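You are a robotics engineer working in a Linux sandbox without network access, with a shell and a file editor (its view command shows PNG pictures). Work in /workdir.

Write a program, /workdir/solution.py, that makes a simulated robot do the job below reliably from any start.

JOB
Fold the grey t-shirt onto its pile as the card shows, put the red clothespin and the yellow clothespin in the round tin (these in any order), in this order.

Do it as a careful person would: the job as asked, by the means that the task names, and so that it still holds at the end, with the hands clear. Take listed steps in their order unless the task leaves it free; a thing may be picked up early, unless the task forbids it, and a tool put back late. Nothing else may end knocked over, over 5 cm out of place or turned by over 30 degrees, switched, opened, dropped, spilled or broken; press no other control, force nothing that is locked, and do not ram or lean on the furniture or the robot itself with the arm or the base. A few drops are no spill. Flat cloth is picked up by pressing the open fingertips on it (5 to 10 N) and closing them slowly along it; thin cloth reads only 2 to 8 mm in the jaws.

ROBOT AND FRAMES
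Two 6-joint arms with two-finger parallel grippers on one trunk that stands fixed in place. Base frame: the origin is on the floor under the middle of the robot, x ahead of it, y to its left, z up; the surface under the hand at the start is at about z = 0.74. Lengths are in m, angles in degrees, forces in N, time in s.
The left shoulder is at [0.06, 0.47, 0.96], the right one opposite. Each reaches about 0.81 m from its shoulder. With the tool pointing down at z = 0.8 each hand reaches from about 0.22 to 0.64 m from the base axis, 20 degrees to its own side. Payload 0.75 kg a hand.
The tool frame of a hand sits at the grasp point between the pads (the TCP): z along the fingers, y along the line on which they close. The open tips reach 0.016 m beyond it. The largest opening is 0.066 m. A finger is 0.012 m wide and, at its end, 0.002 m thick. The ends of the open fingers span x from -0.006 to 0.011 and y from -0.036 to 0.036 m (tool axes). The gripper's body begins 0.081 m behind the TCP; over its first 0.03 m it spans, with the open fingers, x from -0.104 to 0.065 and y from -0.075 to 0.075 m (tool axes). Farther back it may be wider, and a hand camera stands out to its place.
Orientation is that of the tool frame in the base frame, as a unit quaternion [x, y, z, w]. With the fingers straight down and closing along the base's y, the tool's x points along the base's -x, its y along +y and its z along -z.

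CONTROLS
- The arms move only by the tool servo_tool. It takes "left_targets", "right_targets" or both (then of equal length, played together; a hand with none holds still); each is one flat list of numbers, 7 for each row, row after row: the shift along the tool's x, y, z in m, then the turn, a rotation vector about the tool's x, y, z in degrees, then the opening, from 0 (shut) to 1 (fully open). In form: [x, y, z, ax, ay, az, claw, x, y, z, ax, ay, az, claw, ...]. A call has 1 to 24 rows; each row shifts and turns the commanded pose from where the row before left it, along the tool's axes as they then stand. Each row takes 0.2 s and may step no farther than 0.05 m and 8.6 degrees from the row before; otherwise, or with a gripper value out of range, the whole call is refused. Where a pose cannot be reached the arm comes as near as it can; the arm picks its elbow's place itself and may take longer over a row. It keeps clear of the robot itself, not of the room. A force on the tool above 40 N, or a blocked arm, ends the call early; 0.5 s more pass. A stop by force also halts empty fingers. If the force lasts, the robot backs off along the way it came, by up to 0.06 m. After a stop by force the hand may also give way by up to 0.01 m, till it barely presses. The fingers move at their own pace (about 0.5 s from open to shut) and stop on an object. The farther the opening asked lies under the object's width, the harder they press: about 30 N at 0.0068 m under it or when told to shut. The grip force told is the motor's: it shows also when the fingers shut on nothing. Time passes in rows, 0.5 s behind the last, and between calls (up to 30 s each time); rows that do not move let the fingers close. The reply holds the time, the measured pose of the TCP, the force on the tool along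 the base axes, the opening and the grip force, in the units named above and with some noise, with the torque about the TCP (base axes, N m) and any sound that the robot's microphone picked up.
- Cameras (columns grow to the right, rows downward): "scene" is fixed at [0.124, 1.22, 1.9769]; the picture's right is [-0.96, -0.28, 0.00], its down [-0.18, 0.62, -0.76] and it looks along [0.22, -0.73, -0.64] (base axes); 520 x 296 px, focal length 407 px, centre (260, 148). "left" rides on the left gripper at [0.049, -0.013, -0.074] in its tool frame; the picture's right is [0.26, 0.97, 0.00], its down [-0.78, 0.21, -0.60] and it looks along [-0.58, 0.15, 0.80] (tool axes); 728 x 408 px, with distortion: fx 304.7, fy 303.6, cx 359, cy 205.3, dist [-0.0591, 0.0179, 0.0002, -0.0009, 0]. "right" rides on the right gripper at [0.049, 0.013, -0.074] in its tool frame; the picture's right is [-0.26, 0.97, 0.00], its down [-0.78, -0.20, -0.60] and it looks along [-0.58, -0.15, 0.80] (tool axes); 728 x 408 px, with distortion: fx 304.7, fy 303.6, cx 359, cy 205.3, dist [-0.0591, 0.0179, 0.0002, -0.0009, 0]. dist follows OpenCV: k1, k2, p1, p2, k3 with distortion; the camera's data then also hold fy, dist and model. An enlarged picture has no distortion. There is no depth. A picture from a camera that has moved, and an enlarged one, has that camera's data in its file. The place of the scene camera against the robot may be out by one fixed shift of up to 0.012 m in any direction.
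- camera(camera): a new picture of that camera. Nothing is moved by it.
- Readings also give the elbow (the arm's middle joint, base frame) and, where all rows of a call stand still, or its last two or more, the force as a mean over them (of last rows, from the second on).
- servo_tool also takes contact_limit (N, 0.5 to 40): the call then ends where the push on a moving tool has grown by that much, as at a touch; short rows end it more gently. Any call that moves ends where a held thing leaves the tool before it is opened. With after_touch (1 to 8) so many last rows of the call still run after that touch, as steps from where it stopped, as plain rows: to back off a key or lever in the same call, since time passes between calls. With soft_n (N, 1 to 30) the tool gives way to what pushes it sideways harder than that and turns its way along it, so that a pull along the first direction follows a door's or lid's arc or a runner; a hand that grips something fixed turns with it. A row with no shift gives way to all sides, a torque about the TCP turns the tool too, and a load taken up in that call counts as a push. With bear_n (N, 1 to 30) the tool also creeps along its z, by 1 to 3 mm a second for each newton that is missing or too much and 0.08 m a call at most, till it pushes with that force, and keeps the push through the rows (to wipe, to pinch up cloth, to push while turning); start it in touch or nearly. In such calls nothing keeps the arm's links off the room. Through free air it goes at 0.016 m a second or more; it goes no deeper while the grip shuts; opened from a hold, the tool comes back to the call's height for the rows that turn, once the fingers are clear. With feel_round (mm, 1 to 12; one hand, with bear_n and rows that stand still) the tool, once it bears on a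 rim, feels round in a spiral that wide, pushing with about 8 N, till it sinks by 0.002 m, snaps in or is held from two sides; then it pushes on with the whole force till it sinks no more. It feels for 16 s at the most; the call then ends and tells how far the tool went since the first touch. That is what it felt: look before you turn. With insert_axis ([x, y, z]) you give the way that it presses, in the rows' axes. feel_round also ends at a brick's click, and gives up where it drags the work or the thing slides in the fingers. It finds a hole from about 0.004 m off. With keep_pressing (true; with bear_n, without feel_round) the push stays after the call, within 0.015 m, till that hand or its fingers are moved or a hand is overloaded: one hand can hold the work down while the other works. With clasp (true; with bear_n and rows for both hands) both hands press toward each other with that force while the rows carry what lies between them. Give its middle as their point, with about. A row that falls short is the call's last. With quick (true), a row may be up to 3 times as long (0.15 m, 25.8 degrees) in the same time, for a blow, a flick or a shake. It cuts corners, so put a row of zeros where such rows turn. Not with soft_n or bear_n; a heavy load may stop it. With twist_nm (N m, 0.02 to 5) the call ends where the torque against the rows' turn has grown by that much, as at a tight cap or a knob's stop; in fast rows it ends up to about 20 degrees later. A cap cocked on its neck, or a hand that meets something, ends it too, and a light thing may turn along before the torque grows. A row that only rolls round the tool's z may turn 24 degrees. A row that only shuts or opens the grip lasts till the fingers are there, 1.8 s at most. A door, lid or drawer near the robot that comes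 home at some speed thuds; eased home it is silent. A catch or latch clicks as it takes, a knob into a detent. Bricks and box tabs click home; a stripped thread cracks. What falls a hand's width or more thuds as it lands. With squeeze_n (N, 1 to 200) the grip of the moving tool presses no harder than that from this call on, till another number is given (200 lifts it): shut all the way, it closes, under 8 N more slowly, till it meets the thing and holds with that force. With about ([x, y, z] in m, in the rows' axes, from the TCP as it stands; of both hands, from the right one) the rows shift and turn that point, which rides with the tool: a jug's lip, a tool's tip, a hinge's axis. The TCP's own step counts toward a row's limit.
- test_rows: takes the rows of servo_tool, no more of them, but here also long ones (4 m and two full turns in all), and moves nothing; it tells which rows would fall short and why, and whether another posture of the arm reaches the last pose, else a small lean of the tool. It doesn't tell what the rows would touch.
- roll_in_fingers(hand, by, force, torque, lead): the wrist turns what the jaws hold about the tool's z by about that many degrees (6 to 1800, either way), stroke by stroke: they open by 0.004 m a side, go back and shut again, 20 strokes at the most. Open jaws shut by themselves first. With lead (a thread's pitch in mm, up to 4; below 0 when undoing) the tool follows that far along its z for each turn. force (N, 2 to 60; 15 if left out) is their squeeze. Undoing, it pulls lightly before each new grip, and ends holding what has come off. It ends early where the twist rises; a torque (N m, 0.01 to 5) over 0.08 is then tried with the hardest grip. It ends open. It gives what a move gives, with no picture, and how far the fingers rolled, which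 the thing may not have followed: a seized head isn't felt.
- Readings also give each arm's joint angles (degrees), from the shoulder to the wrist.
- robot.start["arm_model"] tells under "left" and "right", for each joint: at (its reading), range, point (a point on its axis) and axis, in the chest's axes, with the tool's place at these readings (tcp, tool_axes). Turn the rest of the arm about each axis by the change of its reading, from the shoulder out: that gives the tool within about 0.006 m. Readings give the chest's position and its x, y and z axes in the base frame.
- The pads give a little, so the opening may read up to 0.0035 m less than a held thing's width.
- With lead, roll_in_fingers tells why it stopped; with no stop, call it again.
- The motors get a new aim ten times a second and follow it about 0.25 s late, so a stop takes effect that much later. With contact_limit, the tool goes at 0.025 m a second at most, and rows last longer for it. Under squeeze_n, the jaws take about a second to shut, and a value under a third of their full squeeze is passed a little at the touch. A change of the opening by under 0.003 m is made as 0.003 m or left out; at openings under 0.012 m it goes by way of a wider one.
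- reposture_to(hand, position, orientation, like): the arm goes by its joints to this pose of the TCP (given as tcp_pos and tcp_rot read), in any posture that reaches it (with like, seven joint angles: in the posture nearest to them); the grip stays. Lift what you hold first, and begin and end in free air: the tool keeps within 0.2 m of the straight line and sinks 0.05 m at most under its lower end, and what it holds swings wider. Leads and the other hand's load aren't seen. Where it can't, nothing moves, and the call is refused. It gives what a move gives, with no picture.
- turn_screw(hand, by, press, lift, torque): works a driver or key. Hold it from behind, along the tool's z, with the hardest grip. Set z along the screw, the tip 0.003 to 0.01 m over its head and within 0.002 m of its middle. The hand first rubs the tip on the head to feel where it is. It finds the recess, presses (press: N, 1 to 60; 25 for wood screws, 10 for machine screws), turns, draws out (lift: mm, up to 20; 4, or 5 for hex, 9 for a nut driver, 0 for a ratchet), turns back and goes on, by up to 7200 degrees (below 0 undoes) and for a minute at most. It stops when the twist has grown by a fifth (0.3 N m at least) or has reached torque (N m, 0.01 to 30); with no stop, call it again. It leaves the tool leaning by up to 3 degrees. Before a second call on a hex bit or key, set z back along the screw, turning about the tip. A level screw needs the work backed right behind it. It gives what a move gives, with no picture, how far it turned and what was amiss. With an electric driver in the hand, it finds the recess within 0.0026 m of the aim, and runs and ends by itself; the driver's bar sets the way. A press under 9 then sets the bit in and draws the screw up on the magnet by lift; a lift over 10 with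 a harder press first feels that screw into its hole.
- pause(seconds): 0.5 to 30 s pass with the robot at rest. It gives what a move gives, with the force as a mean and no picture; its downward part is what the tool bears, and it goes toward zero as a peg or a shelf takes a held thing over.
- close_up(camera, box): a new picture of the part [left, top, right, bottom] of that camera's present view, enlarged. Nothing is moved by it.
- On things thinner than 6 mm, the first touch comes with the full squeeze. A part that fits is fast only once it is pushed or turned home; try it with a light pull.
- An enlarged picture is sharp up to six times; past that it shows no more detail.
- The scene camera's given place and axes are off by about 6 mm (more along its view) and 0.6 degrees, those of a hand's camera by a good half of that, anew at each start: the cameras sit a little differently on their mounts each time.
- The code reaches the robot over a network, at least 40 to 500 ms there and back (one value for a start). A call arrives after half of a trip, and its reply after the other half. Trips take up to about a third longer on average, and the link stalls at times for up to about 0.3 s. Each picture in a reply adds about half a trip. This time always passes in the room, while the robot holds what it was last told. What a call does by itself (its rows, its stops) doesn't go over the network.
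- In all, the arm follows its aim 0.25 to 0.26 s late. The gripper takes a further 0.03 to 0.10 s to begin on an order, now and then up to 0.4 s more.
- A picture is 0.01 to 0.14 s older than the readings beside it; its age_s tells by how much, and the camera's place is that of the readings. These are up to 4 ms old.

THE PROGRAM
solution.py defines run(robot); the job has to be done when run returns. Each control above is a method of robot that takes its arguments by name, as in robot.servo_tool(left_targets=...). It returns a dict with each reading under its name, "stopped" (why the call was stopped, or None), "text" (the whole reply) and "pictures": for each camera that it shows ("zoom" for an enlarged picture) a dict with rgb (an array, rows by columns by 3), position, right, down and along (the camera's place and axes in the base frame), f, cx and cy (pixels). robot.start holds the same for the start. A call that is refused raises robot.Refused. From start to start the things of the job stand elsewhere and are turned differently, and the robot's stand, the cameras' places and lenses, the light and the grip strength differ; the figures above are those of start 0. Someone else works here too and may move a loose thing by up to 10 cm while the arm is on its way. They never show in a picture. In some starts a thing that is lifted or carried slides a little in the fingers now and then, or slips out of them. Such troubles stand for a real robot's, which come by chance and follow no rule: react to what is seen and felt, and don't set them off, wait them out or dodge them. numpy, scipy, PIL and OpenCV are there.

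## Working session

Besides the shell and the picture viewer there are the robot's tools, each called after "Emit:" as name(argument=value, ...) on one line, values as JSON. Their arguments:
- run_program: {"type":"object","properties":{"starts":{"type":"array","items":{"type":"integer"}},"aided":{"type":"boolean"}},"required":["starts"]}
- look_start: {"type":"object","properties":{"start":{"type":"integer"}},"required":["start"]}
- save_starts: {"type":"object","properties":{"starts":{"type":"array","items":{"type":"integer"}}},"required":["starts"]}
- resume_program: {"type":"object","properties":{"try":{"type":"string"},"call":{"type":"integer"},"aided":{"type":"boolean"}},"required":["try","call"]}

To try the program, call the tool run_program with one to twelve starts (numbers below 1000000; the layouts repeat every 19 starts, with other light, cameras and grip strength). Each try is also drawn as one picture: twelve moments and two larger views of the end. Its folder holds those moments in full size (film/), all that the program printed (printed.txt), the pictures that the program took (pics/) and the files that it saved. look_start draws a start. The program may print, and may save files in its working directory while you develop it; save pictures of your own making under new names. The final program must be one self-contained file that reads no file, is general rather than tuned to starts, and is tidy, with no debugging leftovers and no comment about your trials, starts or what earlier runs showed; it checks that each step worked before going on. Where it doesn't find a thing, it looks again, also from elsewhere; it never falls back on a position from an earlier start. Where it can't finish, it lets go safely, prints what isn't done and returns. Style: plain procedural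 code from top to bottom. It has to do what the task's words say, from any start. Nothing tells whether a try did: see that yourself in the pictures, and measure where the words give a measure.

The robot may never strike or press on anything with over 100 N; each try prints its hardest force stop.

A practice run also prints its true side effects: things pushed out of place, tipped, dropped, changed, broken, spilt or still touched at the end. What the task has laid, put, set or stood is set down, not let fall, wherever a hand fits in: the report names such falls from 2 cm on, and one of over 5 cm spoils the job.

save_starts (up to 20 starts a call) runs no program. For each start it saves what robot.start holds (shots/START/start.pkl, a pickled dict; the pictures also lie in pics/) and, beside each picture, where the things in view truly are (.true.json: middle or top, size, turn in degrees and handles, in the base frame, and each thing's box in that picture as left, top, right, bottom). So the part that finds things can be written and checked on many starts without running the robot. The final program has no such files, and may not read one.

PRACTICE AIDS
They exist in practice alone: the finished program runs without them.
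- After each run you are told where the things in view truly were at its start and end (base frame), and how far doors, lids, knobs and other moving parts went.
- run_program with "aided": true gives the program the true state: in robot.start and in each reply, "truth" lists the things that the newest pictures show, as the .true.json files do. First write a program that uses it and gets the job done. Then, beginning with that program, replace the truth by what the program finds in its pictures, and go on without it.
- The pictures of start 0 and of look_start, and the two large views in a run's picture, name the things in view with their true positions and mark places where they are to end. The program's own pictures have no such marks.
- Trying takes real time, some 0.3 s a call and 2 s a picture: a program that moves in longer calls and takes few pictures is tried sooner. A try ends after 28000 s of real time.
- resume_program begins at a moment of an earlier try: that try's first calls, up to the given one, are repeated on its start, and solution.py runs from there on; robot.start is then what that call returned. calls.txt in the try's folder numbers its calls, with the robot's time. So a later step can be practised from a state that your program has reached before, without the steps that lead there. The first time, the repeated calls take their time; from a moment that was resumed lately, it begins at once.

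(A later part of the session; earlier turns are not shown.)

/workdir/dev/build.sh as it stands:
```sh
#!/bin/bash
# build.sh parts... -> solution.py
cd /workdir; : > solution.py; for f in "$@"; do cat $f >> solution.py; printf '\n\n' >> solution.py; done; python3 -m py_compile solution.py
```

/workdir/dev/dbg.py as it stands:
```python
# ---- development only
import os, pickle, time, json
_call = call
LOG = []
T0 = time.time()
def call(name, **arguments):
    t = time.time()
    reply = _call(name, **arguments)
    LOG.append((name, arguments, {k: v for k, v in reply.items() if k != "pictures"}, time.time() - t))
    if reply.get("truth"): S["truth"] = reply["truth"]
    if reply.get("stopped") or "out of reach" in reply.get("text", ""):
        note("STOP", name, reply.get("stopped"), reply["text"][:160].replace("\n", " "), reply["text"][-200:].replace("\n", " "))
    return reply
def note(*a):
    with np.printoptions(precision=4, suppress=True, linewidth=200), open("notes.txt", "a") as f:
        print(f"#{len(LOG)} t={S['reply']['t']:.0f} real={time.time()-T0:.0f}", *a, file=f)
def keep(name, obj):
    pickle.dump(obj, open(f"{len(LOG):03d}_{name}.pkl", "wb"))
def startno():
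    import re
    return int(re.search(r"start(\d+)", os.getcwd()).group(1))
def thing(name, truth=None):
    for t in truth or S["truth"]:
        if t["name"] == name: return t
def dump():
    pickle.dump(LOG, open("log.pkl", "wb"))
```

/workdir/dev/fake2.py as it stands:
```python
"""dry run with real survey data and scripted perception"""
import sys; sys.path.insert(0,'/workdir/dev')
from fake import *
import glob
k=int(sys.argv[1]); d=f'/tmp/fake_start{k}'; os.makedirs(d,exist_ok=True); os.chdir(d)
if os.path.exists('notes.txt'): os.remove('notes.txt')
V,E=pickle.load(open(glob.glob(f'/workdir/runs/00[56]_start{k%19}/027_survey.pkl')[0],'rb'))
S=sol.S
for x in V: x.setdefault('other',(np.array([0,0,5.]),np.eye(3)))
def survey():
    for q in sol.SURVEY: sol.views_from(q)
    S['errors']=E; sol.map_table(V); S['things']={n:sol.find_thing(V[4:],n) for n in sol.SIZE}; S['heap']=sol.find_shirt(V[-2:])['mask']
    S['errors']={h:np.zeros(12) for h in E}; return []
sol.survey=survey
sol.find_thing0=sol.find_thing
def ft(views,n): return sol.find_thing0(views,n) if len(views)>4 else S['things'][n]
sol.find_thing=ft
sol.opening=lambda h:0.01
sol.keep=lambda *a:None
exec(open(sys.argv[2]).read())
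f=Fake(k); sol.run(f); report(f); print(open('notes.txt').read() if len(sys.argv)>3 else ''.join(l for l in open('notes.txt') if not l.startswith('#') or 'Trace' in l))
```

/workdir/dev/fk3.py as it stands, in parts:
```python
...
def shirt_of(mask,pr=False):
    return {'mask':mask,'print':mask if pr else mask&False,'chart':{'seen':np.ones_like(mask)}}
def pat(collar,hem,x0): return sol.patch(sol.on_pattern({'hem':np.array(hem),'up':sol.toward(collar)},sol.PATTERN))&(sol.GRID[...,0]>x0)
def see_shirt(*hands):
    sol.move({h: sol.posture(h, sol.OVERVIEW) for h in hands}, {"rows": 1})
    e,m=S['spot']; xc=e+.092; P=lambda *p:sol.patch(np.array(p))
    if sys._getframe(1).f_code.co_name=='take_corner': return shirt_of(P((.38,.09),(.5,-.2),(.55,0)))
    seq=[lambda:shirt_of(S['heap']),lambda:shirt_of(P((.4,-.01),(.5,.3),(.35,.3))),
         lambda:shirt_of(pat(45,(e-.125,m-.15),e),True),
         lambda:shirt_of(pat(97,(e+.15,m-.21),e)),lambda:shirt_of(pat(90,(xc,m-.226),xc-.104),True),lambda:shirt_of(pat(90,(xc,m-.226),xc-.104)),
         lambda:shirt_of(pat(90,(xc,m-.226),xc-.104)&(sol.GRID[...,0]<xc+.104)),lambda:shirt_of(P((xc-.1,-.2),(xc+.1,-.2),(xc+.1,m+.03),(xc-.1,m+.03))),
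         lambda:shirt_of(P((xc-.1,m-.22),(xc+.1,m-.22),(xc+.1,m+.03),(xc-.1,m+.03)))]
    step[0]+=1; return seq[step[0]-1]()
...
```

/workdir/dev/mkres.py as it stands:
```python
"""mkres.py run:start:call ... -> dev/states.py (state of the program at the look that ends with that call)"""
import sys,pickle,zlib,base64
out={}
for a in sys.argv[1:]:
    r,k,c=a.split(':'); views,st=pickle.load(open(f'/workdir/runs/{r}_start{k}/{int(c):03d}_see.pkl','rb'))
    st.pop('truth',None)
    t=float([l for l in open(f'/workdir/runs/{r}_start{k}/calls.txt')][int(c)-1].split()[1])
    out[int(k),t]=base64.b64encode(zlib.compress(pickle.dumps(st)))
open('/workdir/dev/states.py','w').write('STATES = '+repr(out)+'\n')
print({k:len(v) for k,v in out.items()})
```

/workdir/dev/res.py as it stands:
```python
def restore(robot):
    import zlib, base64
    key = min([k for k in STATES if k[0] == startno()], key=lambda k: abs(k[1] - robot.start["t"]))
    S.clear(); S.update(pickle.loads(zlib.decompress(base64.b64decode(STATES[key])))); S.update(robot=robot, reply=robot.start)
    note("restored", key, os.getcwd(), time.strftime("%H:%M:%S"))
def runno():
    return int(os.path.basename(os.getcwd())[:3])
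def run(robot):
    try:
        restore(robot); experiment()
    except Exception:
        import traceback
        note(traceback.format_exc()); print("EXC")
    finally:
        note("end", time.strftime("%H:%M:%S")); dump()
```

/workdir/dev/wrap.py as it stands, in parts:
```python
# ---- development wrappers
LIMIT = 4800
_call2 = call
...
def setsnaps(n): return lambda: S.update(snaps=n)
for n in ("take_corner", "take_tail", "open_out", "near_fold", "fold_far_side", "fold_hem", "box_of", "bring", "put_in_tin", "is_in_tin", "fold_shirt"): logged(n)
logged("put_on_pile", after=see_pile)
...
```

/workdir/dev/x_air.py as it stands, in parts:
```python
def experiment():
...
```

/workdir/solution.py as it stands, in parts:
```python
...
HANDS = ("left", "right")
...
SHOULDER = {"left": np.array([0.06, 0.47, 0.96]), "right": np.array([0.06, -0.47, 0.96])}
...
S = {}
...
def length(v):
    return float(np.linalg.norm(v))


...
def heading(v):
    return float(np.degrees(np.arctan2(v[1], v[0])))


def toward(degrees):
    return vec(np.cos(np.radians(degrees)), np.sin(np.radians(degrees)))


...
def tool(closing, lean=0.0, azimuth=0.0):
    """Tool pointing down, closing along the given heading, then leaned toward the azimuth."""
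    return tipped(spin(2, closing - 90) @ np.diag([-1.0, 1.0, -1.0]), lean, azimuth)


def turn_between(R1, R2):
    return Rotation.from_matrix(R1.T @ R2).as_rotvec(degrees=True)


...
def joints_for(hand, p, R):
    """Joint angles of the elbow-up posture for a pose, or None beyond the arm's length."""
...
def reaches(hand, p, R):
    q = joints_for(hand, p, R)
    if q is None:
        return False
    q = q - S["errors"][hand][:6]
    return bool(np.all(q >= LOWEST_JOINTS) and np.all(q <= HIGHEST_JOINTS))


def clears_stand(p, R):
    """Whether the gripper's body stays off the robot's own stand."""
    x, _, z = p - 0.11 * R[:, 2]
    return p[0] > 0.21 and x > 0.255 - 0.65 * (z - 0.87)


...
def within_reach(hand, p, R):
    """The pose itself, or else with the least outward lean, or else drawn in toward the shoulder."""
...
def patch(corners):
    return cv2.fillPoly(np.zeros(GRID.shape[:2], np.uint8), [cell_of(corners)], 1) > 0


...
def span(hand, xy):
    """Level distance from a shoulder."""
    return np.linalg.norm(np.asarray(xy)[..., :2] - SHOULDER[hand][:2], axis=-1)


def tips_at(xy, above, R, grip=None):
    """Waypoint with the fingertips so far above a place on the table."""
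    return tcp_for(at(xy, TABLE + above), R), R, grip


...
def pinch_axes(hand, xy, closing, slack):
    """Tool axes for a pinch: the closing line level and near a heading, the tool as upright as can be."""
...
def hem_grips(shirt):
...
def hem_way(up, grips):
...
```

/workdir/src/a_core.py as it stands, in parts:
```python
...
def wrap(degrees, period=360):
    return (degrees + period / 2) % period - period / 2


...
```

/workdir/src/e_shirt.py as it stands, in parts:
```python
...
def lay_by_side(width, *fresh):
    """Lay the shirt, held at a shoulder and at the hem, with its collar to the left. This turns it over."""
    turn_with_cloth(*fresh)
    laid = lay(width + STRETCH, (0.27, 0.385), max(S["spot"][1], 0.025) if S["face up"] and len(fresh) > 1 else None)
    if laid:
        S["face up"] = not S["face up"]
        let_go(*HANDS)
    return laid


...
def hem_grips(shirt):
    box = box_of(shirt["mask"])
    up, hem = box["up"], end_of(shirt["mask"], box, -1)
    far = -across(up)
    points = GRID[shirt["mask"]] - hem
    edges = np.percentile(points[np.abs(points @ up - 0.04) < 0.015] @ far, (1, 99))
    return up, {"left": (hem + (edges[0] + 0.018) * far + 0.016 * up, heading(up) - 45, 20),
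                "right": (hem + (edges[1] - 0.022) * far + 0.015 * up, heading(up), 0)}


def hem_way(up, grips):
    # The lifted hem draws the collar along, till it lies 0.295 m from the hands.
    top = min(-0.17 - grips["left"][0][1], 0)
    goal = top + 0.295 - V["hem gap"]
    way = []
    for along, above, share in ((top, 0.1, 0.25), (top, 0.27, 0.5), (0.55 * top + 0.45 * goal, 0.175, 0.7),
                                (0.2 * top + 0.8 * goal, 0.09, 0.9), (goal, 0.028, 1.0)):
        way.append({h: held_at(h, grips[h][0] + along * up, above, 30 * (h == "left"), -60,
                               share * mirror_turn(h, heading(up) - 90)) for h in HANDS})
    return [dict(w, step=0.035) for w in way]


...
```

```bash
cd /workdir
cat > dev/var1.py <<'EOF'
STARTS = [0, 1, 2, 3, 4, 6, 7, 8, 11, 14, 15, 18]
def variant(k):
    i = (STARTS + [k]).index(k) % 12
    rows = [("mid", .75, .012, 0, 0, .09), ("corner", .75, .02, 0, 0, .05), ("mid", 1.0, .025, 0, 0, .09), ("mid", .75, .02, 50, 30, .09),
            ("corner", 1.0, .025, 0, 0, .09), ("mid", 1.0, .03, 50, 30, .05), ("mid", .75, .02, 0, 30, .05), ("corner", .75, .012, 0, 0, .025),
            ("mid", 1.0, .02, 0, 30, .09), ("mid", .75, .012, 50, 30, .025), ("corner", .75, .025, 0, 30, .05), ("mid", 1.0, .035, 0, 0, .05)]
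    V.update(zip(("grip", "width", "inset", "air lean", "pile lean", "release"), rows[i]))
    V["far short"] = (0.015, 0.003)[i % 2]
    print(list(V.values()))
EOF
python - <<'EOF'
import re
p='/workdir/dev/wrap.py'; s=open(p).read()
s=s.replace('LIMIT = 4800','LIMIT = 4400').replace('("take_corner", "take_tail"','("take_from_heap", "take_corner", "take_tail"')
open(p,'w').write(s)
p='/workdir/dev/fk3.py'; s=open(p).read()
s=s.replace("=='take_corner'","=='take_from_heap'")
s=s.replace("lambda:shirt_of(P((xc-.1,-.2),(xc+.1,-.2),(xc+.1,m+.03),(xc-.1,m+.03))),\n","\n")
s=s.replace("pat(45,(e-.125,m-.15),e)","pat(45,(e-.122,m-.14),e)")
open(p,'w').write(s)
EOF
dev/build.sh src/[a-f]_*.py dev/dbg.py dev/wrap.py dev/var1.py; python dev/fake2.py 0 /workdir/dev/fk3.py v | cut -c1-220 | tail -70
```

```text
[0.015, 0.05, 'mid', 0.75, 0.012, 0, 0, 0.09]
sim time 363.4000000000001 rows 1317 least gap 0.157 at row 923 largest joint step 28.5
#30 t=27 real=4 see {'centre': [0.518, -0.031, 0.766], 'corners': [[0.475, -0.158, 0.77], [0.638, -0.042, 0.743], [0.562, 0.112, 0.748], [0.391, -0.016, 0.745]], 'top_z': 0.82, 'own_corners': [[0.459, -0.032, 0.746], [0.
#30 t=27 real=4 > clear_work_area
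#30 t=27 real=4 > bring
#41 t=50 real=4 < bring True
#41 t=50 real=4 > bring
#51 t=70 real=4 < bring True
#53 t=72 real=4 > bring
#63 t=86 real=4 < bring True
#63 t=86 real=4 < clear_work_area {'tin': (array([0.61, 0.47]), 0.0), 'red': (array([0.3 , 0.48]), -108.06866680189113), 'yellow': (array([0.41, 0.47]), 94.69377536249472)}
#63 t=86 real=4 > fold_shirt
#64 t=89 real=4 fit 104 [ 0.1676 -0.3272] gap 0.0441 edge 0.74 print 0.0
#64 t=89 real=4 > open_out
#64 t=89 real=4 > take_from_heap
#66 t=98 real=4 pinch (0.6, 6.0, 0.0) real 0 [('left', array([0.5533, 0.0888]), 11, 'lean', 15, 'op', 0.008, 0.1, 'tips', array([0.5533, 0.0888, 0.77  ]))]
#72 t=117 real=4 pinch (0.6, 6.0, 0.0) real 0 [('left', array([0.4626, 0.0278]), -8, 'lean', 6, 'op', 0.008, 0.1, 'tips', array([0.4626, 0.0278, 0.77  ]))]
#72 t=117 real=4 < take_from_heap True
#72 t=117 real=4 > take_tail
#77 t=136 real=5 pinch (0.6, 6.0, 0.0) real 0 [('right', array([0.4017, 0.0119]), 176, 'lean', 3, 'op', 0.008, 0.1, 'tips', array([0.4017, 0.0119, 0.77  ]))]
#77 t=136 real=5 < take_tail 0.518035431835221
#79 t=143 real=5 lay (0.518035431835221, (0.24, 0.31)) True apart 0.518 [(0.008, [0.6, -0.2, 0.4]), (0.008, [-0.8, 0.1, 0.1])]
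#82 t=151 real=5 fit 45 [ 0.1614 -0.0786] gap 0.0007 edge 0.65 print 0.1094
#84 t=159 real=5 pinch (0.6, 6.0, 0.0) real 0 [('left', array([0.5727, 0.0686]), 75, 'lean', 21, 'op', 0.008, 0.1, 'tips', array([0.5727, 0.0686, 0.77  ]))]
#84 t=159 real=5 right hand in pattern [0.1719 0.0023]
#86 t=167 real=5 lay (0.41488359109621364, (0.27, 0.385), None) True apart 0.415 [(0.008, [0.6, -0.2, 0.4]), (0.008, [-0.8, 0.1, 0.1])]
#87 t=169 real=5 < open_out None
#88 t=174 real=5 fit 96 [ 0.432  -0.1487] gap 0.0019 edge 0.95 print 0.0
#88 t=174 real=5 > turn_over, face up False
#91 t=184 real=5 pinch (0.6, 6.0, 0.0) real 0 [('left', array([0.5048, 0.2858]), 7, 'lean', 0, 'op', 0.008, 0.1, 'tips', array([0.5048, 0.2858, 0.77  ])), ('right', array([ 0.5417, -0.118 ]), -173, 'lean', 6, 'op', 0.008
#93 t=191 real=5 lay (0.4281773011875479, (0.27, 0.385), None) True apart 0.428 [(0.008, [0.6, -0.2, 0.4]), (0.008, [-0.8, 0.1, 0.1])]
#93 t=191 real=5 release at [array([0.285 , 0.2741, 0.755 ]), array([ 0.285 , -0.1541,  0.755 ])] [0.008, 0.008]
#94 t=193 real=5 < turn_over True
#95 t=199 real=5 fit 90 [ 0.376 -0.166] gap 0.0004 edge 0.87 print 0.137
#95 t=199 real=5 > turn_over, face up True
#98 t=209 real=5 pinch (0.6, 6.0, 0.0) real 0 [('left', array([0.4983, 0.2578]), 0, 'lean', 0, 'op', 0.008, 0.1, 'tips', array([0.4983, 0.2578, 0.77  ])), ('right', array([ 0.4867, -0.148 ]), 180, 'lean', 0, 'op', 0.008,
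#100 t=216 real=5 lay (0.4281773011875479, (0.27, 0.385), np.float64(0.06)) True apart 0.428 [(0.008, [0.6, -0.2, 0.4]), (0.008, [-0.8, 0.1, 0.1])]
#100 t=216 real=5 release at [array([0.285 , 0.2741, 0.755 ]), array([ 0.285 , -0.1541,  0.755 ])] [0.008, 0.008]
#101 t=218 real=5 < turn_over True
#102 t=224 real=5 fit 90 [ 0.376 -0.166] gap 0.0004 edge 0.87 print 0.0
#102 t=224 real=5 > near_fold
#102 t=224 real=5 near fold [-0.102 -0.102] 1.3877787807814457e-17
#102 t=224 real=5 < near_fold [[ 0.274 -0.166]
 [ 0.274  0.284]]
#102 t=224 real=5 > fold_far_side
#104 t=232 real=5 pinch (0.6, 6.0, 0.0) real 0 [('left', array([0.6182, 0.1986]), 55, 'lean', 12, 'op', 0.008, 0.1, 'tips', array([0.6182, 0.1986, 0.77  ])), ('right', array([ 0.5337, -0.1481]), 180, 'lean', 0, 'op', 0.0
#105 t=236 real=5 release at [array([0.3608, 0.1986, 0.76  ]), array([ 0.4453, -0.1481,  0.76  ])] [0.008, 0.008]
#106 t=238 real=5 < fold_far_side True
#108 t=246 real=5 > fold_hem
#108 t=246 real=5 > box_of
#108 t=246 real=5 < box_of {'middle': array([0.377, 0.071]), 'up': array([0., 1.]), 'length': np.float64(0.474), 'width': np.float64(0.20599999999999996), 'full': np.float64(0.9916021933074135)}
#110 t=255 real=5 pinch (0.6, 6.0, 0.0) real 0 [('left', array([ 0.294, -0.149]), 25, 'lean', 24, 'op', 0.008, 0.1, 'tips', array([ 0.294, -0.149,  0.77 ])), ('right', array([ 0.456, -0.15 ]), 90, 'lean', 0, 'op', 0.008,
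#111 t=260 real=5 release at [array([0.2346, 0.1742, 0.8396]), array([0.4598, 0.0791, 0.7687])] [0.008, 0.008]
#112 t=262 real=5 < fold_hem True
#113 t=266 real=5 > put_on_pile
#113 t=266 real=5 > box_of
#113 t=266 real=5 < box_of {'middle': array([ 0.377, -0.035]), 'up': array([0., 1.]), 'length': np.float64(0.25), 'width': np.float64(0.19799999999999995), 'full': np.float64(1.018181747072223)}
#115 t=273 real=5 pinch (0.75, 6.0, 0.003) real 0 [('right', array([ 0.377, -0.149]), 90, 'lean', 0, 'op', 0.008, 0.1, 'tips', array([ 0.377, -0.149,  0.773]))]
#118 t=283 real=5 release at [array([ 0.3551, -0.4799,  0.871 ])] [0.008]
#119 t=285 real=5 < put_on_pile True
#126 t=301 real=5 pile {'centre': [0.518, -0.031, 0.766], 'corners': [[0.475, -0.158, 0.77], [0.638, -0.042, 0.743], [0.562, 0.112, 0.748], [0.391, -0.016, 0.745]], 'top_z': 0.82, 'own_corners': [[0.459, -0.032, 0.746], 
#126 t=301 real=5 < fold_shirt True
#126 t=301 real=5 > bring
#136 t=317 real=6 < bring True
#136 t=317 real=6 > put_in_tin
#149 t=340 real=6 < put_in_tin True
#149 t=340 real=6 > put_in_tin
#162 t=362 real=6 < put_in_tin True
```

```bash
cd /workdir; cat > /tmp/t1.py <<'EOF'
import sys; sys.path.insert(0,'/workdir')
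import solution as sol, numpy as np
from solution import *
np.set_printoptions(precision=3,suppress=True)
S.update(errors={h:np.zeros(12) for h in HANDS},closing={})
sol.note=lambda *a:None
for xc,m in ((0.377,0.06),(0.377,0.025),(0.40,0.06),(0.39,0.0)):
    shirt = {"mask": patch(np.array([(xc - .1, m - .226), (xc + .1, m - .226), (xc + .1, m + .24), (xc - .1, m + .24)]))}
    up,grips=hem_grips(shirt)
    axes={h:pinch_axes(h,*g) for h,g in grips.items()}
    for h in HANDS: S['closing'][h]=heading(axes[h][:2,1]); print(h,round(S['closing'][h]),joints_for(h,*tips_at(grips[h][0],0,axes[h])[:2]).round())
    for w in hem_way(up,grips):
        print([ (joints_for(h,*w[h][:2]).round(),reaches(h,*w[h][:2]),clears_stand(*w[h][:2])) if joints_for(h,*w[h][:2]) is not None else None for h in HANDS])
EOF
python /tmp/t1.py
```

```text
left 25 [-70.  64.  45.   3.  47.  -6.]
right 90 [39. 46. 78.  0. 56. 39.]
[(array([-71.,  56.,  43.,   7.,  51., -42.]), True, np.True_), (array([37., 34., 79.,  0., 67., 37.]), True, np.True_)]
[None, (array([37., 29., 55.,  0., 96., 37.]), True, np.True_)]
[(array([-67.,  27.,  82.,   5.,  41., -96.]), True, np.True_), (array([46., 50., 34.,  0., 95., 46.]), True, np.True_)]
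[(array([ -62.,   22.,  109.,    3.,   19., -117.]), True, np.True_), None]
[(array([ -58.,   26.,  120.,  -13.,    4., -111.]), False, np.True_), None]Traceback (most recent call last):
  File "/tmp/t1.py", line 11, in <module>
    for h in HANDS: S['closing'][h]=heading(axes[h][:2,1]); print(h,round(S['closing'][h]),joints_for(h,*tips_at(grips[h][0],0,axes[h])[:2]).round())
                                            ~~~~~~~^^^^^^
TypeError: 'NoneType' object is not subscriptable
```

```bash
cd /workdir; python - <<'EOF'
p='/workdir/src/e_shirt.py'; s=open(p).read()
s=s.replace('max(S["spot"][1], 0.025)','max(S["spot"][1], 0.038)')
s=s.replace('30 * (h == "left"), -60,','(30 - 12 * share ** 3) * (h == "left"), -60,')
s=s.replace('''    return up, {"left": (hem + (edges[0] + 0.018) * far + 0.016 * up, heading(up) - 45, 20),
''','''    near = hem + (edges[0] + 0.018) * far + 0.016 * up
    return up, {"left": (near + np.clip(span("left", near) - 0.688, 0, 0.03) * up, heading(up) - 50, 20),
''')
open(p,'w').write(s)
EOF
dev/build.sh src/[a-f]_*.py; cat > /tmp/t1.py <<'EOF'
import sys; sys.path.insert(0,'/workdir')
import solution as sol, numpy as np
from solution import *
np.set_printoptions(precision=3,suppress=True)
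S.update(errors={h:np.zeros(12) for h in HANDS},closing={})
sol.note=lambda *a:None
for xc,m in ((0.377,0.06),(0.377,0.038),(0.40,0.06),(0.39,0.03)):
    shirt = {"mask": patch(np.array([(xc - .1, m - .232), (xc + .1, m - .232), (xc + .1, m + .24), (xc - .1, m + .24)]))}
    up,grips=hem_grips(shirt); print(xc,m,grips)
    axes={h:pinch_axes(h,*g) for h,g in grips.items()}
    for h in HANDS: S['closing'][h]=heading(axes[h][:2,1]); print(h,round(S['closing'][h]),round(np.degrees(np.arccos(-axes[h][2,2]))),joints_for(h,*tips_at(grips[h][0],0,axes[h])[:2]).round())
    for w in hem_way(up,grips):
        P={h:within_reach(h,*w[h][:2]) for h in HANDS}
        print([ (joints_for(h,*P[h]).round(),round(length(P[h][0]-w[h][0]),3),round(length(turn_between(P[h][1],w[h][1]))),bool(clears_stand(*P[h]))) for h in HANDS], 'bodies', round(length((P['left'][0]-.1*P['left'][1][:,2])-(P['right'][0]-.1*P['right'][1][:,2])),3))
EOF
python /tmp/t1.py
```

```text
0.377 0.06 {'left': (array([ 0.298, -0.156]), 40.0, 20), 'right': (array([ 0.452, -0.157]), 90.0, 0)}
left 20 27 [-69.  63.  48.  -1.  42.   1.]
right 90 0 [38. 46. 79.  0. 55. 38.]
[(array([-71.,  56.,  43.,   7.,  52., -39.]), 0.0, 0, True), (array([37., 34., 79.,  0., 67., 37.]), 0.0, 0, True)] bodies 0.191
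[(array([-71.,  51.,  24.,   6.,  70., -72.]), 0.0, 8, True), (array([37., 29., 55.,  0., 96., 37.]), 0.0, 0, True)] bodies 0.196
[(array([-67.,  29.,  77.,   4.,  48., -97.]), 0.0, 0, True), (array([46., 50., 34.,  0., 95., 46.]), 0.0, 0, True)] bodies 0.186
[(array([ -62.,   25.,  101.,    1.,   33., -119.]), 0.0, 0, True), (array([51., 63., 27.,  0., 79., 51.]), 0.0, 11, True)] bodies 0.173
[(array([ -58.,   28.,  110.,   -1.,   24., -127.]), 0.0, 0, True), (array([54., 68., 31.,  0., 59., 54.]), 0.0, 22, True)] bodies 0.165
0.377 0.038 {'left': (array([ 0.298, -0.176]), 40.0, 20), 'right': (array([ 0.452, -0.179]), 90.0, 0)}Traceback (most recent call last):
  File "/tmp/t1.py", line 11, in <module>
    for h in HANDS: S['closing'][h]=heading(axes[h][:2,1]); print(h,round(S['closing'][h]),round(np.degrees(np.arccos(-axes[h][2,2]))),joints_for(h,*tips_at(grips[h][0],0,axes[h])[:2]).round())
                                            ~~~~~~~^^^^^^
TypeError: 'NoneType' object is not subscriptable
```

```bash
cd /workdir; cat > /tmp/t2.py <<'EOF'
import sys; sys.path.insert(0,'/workdir')
from solution import *
S.update(errors={h:np.zeros(12) for h in HANDS},closing={})
for lean in (20,27,33,39,45):
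    for d in np.arange(.75,.5,-.002):
        xy=SHOULDER['left'][:2]+d*toward(-70); R=tool(20,lean,-70); p=tips_at(xy,0,R)[0]
        if reaches('left',p,R): print(lean,round(d,3),joints_for('left',p,R).round(),clears_stand(tips_at(xy,-.01,R)[0],R),(p-.11*R[:,2]).round(3)); break
EOF
python /tmp/t2.py
```

```text
20 0.664 [-70.  68.  35.  -0.  56.  -0.] True [ 0.273 -0.116  0.859]
27 0.684 [-70.  68.  39.   0.  47.   0.] True [ 0.275 -0.121  0.853]
33 0.702 [-70.  68.  40.   0.  39.  -0.] True [ 0.277 -0.127  0.847]
39 0.716 [-70.  68.  42.   0.  30.  -0.] False [ 0.278 -0.13   0.839]
45 0.726 [-70.  68.  46.   0.  21.   0.] False [ 0.278 -0.13   0.831]
```

```bash
cd /workdir; sed -i 's/- 0.688, 0, 0.03) \* up, heading(up) - 50, 20)/- 0.685, 0, 0.03) * up, heading(up) - 50, 30)/' src/e_shirt.py; dev/build.sh src/[a-f]_*.py; python /tmp/t1.py
```

```text
0.377 0.06 {'left': (array([ 0.298, -0.156]), 40.0, 30), 'right': (array([ 0.452, -0.157]), 90.0, 0)}
left 20 27 [-69.  63.  48.  -1.  42.   1.]
right 90 0 [38. 46. 79.  0. 55. 38.]
[(array([-71.,  56.,  43.,   7.,  52., -39.]), 0.0, 0, True), (array([37., 34., 79.,  0., 67., 37.]), 0.0, 0, True)] bodies 0.191
[(array([-71.,  51.,  24.,   6.,  70., -72.]), 0.0, 8, True), (array([37., 29., 55.,  0., 96., 37.]), 0.0, 0, True)] bodies 0.196
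[(array([-67.,  29.,  77.,   4.,  48., -97.]), 0.0, 0, True), (array([46., 50., 34.,  0., 95., 46.]), 0.0, 0, True)] bodies 0.186
[(array([ -62.,   25.,  101.,    1.,   33., -119.]), 0.0, 0, True), (array([51., 63., 27.,  0., 79., 51.]), 0.0, 11, True)] bodies 0.173
[(array([ -58.,   28.,  110.,   -1.,   24., -127.]), 0.0, 0, True), (array([54., 68., 31.,  0., 59., 54.]), 0.0, 22, True)] bodies 0.165
0.377 0.038 {'left': (array([ 0.298, -0.173]), 40.0, 30), 'right': (array([ 0.452, -0.179]), 90.0, 0)}
left 20 30 [-70.  65.  45.  -0.  40.   1.]
right 90 0 [36. 44. 83.  0. 53. 36.]
[(array([-71.,  57.,  41.,   7.,  53., -39.]), 0.0, 0, True), (array([36., 34., 80.,  0., 66., 36.]), 0.0, 0, True)] bodies 0.192
[(array([-71.,  50.,  25.,   6.,  68., -72.]), 0.0, 9, True), (array([36., 27., 57.,  0., 95., 36.]), 0.0, 0, True)] bodies 0.199
[(array([-67.,  30.,  76.,   4.,  49., -97.]), 0.0, 0, True), (array([45., 48., 39.,  0., 93., 45.]), 0.0, 0, True)] bodies 0.187
[(array([ -62.,   25.,  100.,    1.,   33., -119.]), 0.0, 0, True), (array([51., 64., 26., -0., 82., 51.]), 0.0, 9, True)] bodies 0.176
[(array([ -59.,   28.,  110.,   -1.,   24., -128.]), 0.0, 0, True), (array([54., 68., 31.,  0., 61., 54.]), 0.0, 20, True)] bodies 0.167
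0.4 0.06 {'left': (array([ 0.32 , -0.156]), 40.0, 30), 'right': (array([ 0.476, -0.157]), 90.0, 0)}
left 40 30 [-71.  65.  46.  15.  42. -29.]
right 90 0 [37. 49. 72.  0. 59. 37.]
[(array([-69.,  59.,  38.,   6.,  54., -46.]), 0.0, 0, True), (array([36., 38., 72.,  0., 70., 36.]), 0.0, 0, True)] bodies 0.192
[(array([-69.,  51.,  23.,   5.,  67., -70.]), 0.0, 10, True), (array([ 36.,  34.,  46.,   0., 100.,  36.]), 0.0, 0, True)] bodies 0.201
[(array([-64.,  31.,  74.,   2.,  49., -85.]), 0.0, 0, True), (array([44., 57., 22., -0., 99., 44.]), 0.0, 2, True)] bodies 0.186
[(array([-59.,  27.,  98.,  -0.,  34., -99.]), 0.0, 0, True), (array([50., 64., 25.,  0., 76., 50.]), 0.0, 15, True)] bodies 0.171
[(array([ -56.,   30.,  107.,   -3.,   25., -103.]), 0.0, 0, True), (array([52., 68., 33., -0., 52., 52.]), 0.0, 27, True)] bodies 0.163
0.39 0.03 {'left': (array([ 0.31 , -0.169]), 40.0, 30), 'right': (array([ 0.466, -0.187]), 90.0, 0)}
left 20 30 [-68.  66.  44.  -1.  40.   2.]
right 90 0 [35. 45. 81.  0. 54. 35.]
[(array([-70.,  58.,  40.,   6.,  53., -38.]), 0.0, 0, True), (array([35., 35., 78.,  0., 67., 35.]), 0.0, 0, True)] bodies 0.198
[(array([-70.,  51.,  23.,   5.,  69., -71.]), 0.0, 9, True), (array([35., 29., 55.,  0., 96., 35.]), 0.0, 0, True)] bodies 0.205
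[(array([-65.,  30.,  75.,   3.,  49., -95.]), 0.0, 0, True), (array([44., 50., 36.,  0., 94., 44.]), 0.0, 0, True)] bodies 0.193
[(array([ -60.,   26.,   99.,    0.,   34., -117.]), 0.0, 0, True), (array([49., 65., 22., -0., 84., 49.]), 0.0, 9, True)] bodies 0.181
[(array([ -57.,   29.,  109.,   -2.,   25., -125.]), 0.0, 0, True), (array([52., 67., 33.,  0., 59., 52.]), 0.0, 21, True)] bodies 0.173
```

```bash
cd /workdir; sed -i 's/(30 - 12 \* share \*\* 3)/(30 - 6 * share ** 3)/' src/e_shirt.py; dev/build.sh src/[a-f]_*.py dev/dbg.py dev/wrap.py dev/var1.py; for k in 0 1 3 4 6 8 11 14 15 18; do python dev/fake2.py $k /workdir/dev/fk3.py v > /tmp/o$k.txt 2>&1; echo == $k; head -2 /tmp/o$k.txt | cut -c1-150; grep -E '!!!|Trace|Error' /tmp/o$k.txt; grep -E 'release at' /tmp/o$k.txt | tail -2 | cut -c1-150; grep -E "< (fold_hem|put_on_pile|fold_shirt)" /tmp/o$k.txt | tr '\n' ' '; echo; done
```

```text
== 0
[0.015, 0.05, 'mid', 0.75, 0.012, 0, 0, 0.09]
sim time 363.2000000000001 rows 1316 least gap 0.157 at row 923 largest joint step 28.5
#111 t=260 real=5 release at [array([0.294, 0.075, 0.768]), array([0.4598, 0.0791, 0.7687])] [0.008, 0.008]
#118 t=283 real=5 release at [array([ 0.3551, -0.4799,  0.871 ])] [0.008]
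#112 t=262 real=5 < fold_hem True #119 t=285 real=5 < put_on_pile True #126 t=301 real=5 < fold_shirt True 
== 1
[0.003, 0.05, 'corner', 0.75, 0.02, 0, 0, 0.05]
sim time 448.9999999999999 rows 1617 least gap 0.157 at row 1057 largest joint step 29.3
#124 t=296 real=5 release at [array([0.294, 0.075, 0.768]), array([0.4598, 0.0791, 0.7687])] [0.008, 0.008]
#131 t=323 real=5 release at [array([ 0.3009, -0.6086,  0.831 ])] [0.008]
#125 t=298 real=5 < fold_hem True #132 t=325 real=5 < put_on_pile True #139 t=340 real=5 < fold_shirt True 
== 3
[0.003, 0.05, 'mid', 0.75, 0.02, 50, 30, 0.09]
sim time 437.5999999999998 rows 1596 least gap 0.157 at row 1030 largest joint step 28.5
#122 t=289 real=5 release at [array([0.294, 0.075, 0.768]), array([0.4598, 0.0791, 0.7687])] [0.008, 0.008]
#129 t=313 real=5 release at [array([ 0.3787, -0.637 ,  0.871 ])] [0.008]
#123 t=291 real=5 < fold_hem True #130 t=315 real=5 < put_on_pile True #137 t=331 real=5 < fold_shirt True 
== 4
[0.015, 0.05, 'corner', 1.0, 0.025, 0, 0, 0.09]
EXC
#139 t=328 real=5 Traceback (most recent call last):
IndexError: list index out of range
#124 t=279 real=5 release at [array([0.3609, 0.1108, 0.76  ]), array([ 0.4453, -0.2361,  0.76  ])] [0.008, 0.008]
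#131 t=301 real=5 release at [array([0.39  , 0.1764, 0.755 ])] [0.008]
#127 t=289 real=5 < fold_hem False 
== 6
[0.003, 0.05, 'mid', 1.0, 0.03, 50, 30, 0.05]
sim time 363.2000000000002 rows 1316 least gap 0.157 at row 909 largest joint step 28.5
#111 t=257 real=5 release at [array([0.294, 0.075, 0.768]), array([0.4598, 0.0791, 0.7687])] [0.008, 0.008]
#118 t=281 real=5 release at [array([ 0.3305, -0.4661,  0.831 ])] [0.008]
#112 t=259 real=5 < fold_hem True #119 t=283 real=5 < put_on_pile True #126 t=299 real=5 < fold_shirt True 
== 8
[0.003, 0.05, 'corner', 0.75, 0.012, 0, 0, 0.025]
sim time 445.59999999999985 rows 1620 least gap 0.157 at row 1009 largest joint step 28.5
#115 t=280 real=5 release at [array([0.294, 0.075, 0.768]), array([0.4598, 0.0791, 0.7687])] [0.008, 0.008]
#122 t=307 real=5 release at [array([ 0.2919, -0.4754,  0.806 ])] [0.008]
#116 t=282 real=5 < fold_hem True #123 t=309 real=5 < put_on_pile True #129 t=323 real=5 < fold_shirt True 
== 11
[0.015, 0.05, 'mid', 1.0, 0.02, 0, 30, 0.09]
sim time 455.99999999999994 rows 1668 least gap 0.158 at row 990 largest joint step 30.4
#113 t=275 real=5 release at [array([0.316, 0.075, 0.768]), array([0.4827, 0.0801, 0.7692])] [0.008, 0.008]
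#120 t=298 real=5 release at [array([ 0.4336, -0.5312,  0.871 ])] [0.008]
#114 t=277 real=5 < fold_hem True #121 t=300 real=5 < put_on_pile True #128 t=316 real=5 < fold_shirt True 
== 14
[0.003, 0.05, 'mid', 0.75, 0.012, 50, 30, 0.025]
sim time 429.99999999999983 rows 1582 least gap 0.157 at row 964 largest joint step 28.4
#112 t=269 real=5 release at [array([0.306, 0.075, 0.768]), array([0.4722, 0.0795, 0.7689])] [0.008, 0.008]
#121 t=303 real=5 release at [array([ 0.3585, -0.5809,  0.806 ])] [0.008]
#113 t=271 real=5 < fold_hem True #124 t=315 real=5 < put_on_pile True #131 t=331 real=5 < fold_shirt True 
== 15
[0.015, 0.05, 'corner', 0.75, 0.025, 0, 30, 0.05]
sim time 357.9999999999999 rows 1286 least gap 0.157 at row 906 largest joint step 28.5
#112 t=257 real=5 release at [array([0.294, 0.075, 0.768]), array([0.4598, 0.0791, 0.7687])] [0.008, 0.008]
#119 t=284 real=5 release at [array([ 0.3114, -0.4808,  0.831 ])] [0.008]
#113 t=259 real=5 < fold_hem True #120 t=286 real=5 < put_on_pile True #127 t=301 real=5 < fold_shirt True 
== 18
[0.003, 0.05, 'mid', 1.0, 0.035, 0, 0, 0.05]
sim time 360.19999999999993 rows 1301 least gap 0.157 at row 907 largest joint step 28.5
#111 t=257 real=5 release at [array([0.294, 0.075, 0.768]), array([0.4598, 0.0791, 0.7687])] [0.008, 0.008]
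#118 t=281 real=5 release at [array([ 0.3341, -0.5512,  0.831 ])] [0.008]
#112 t=259 real=5 < fold_hem True #119 t=283 real=5 < put_on_pile True #126 t=298 real=5 < fold_shirt True 
```

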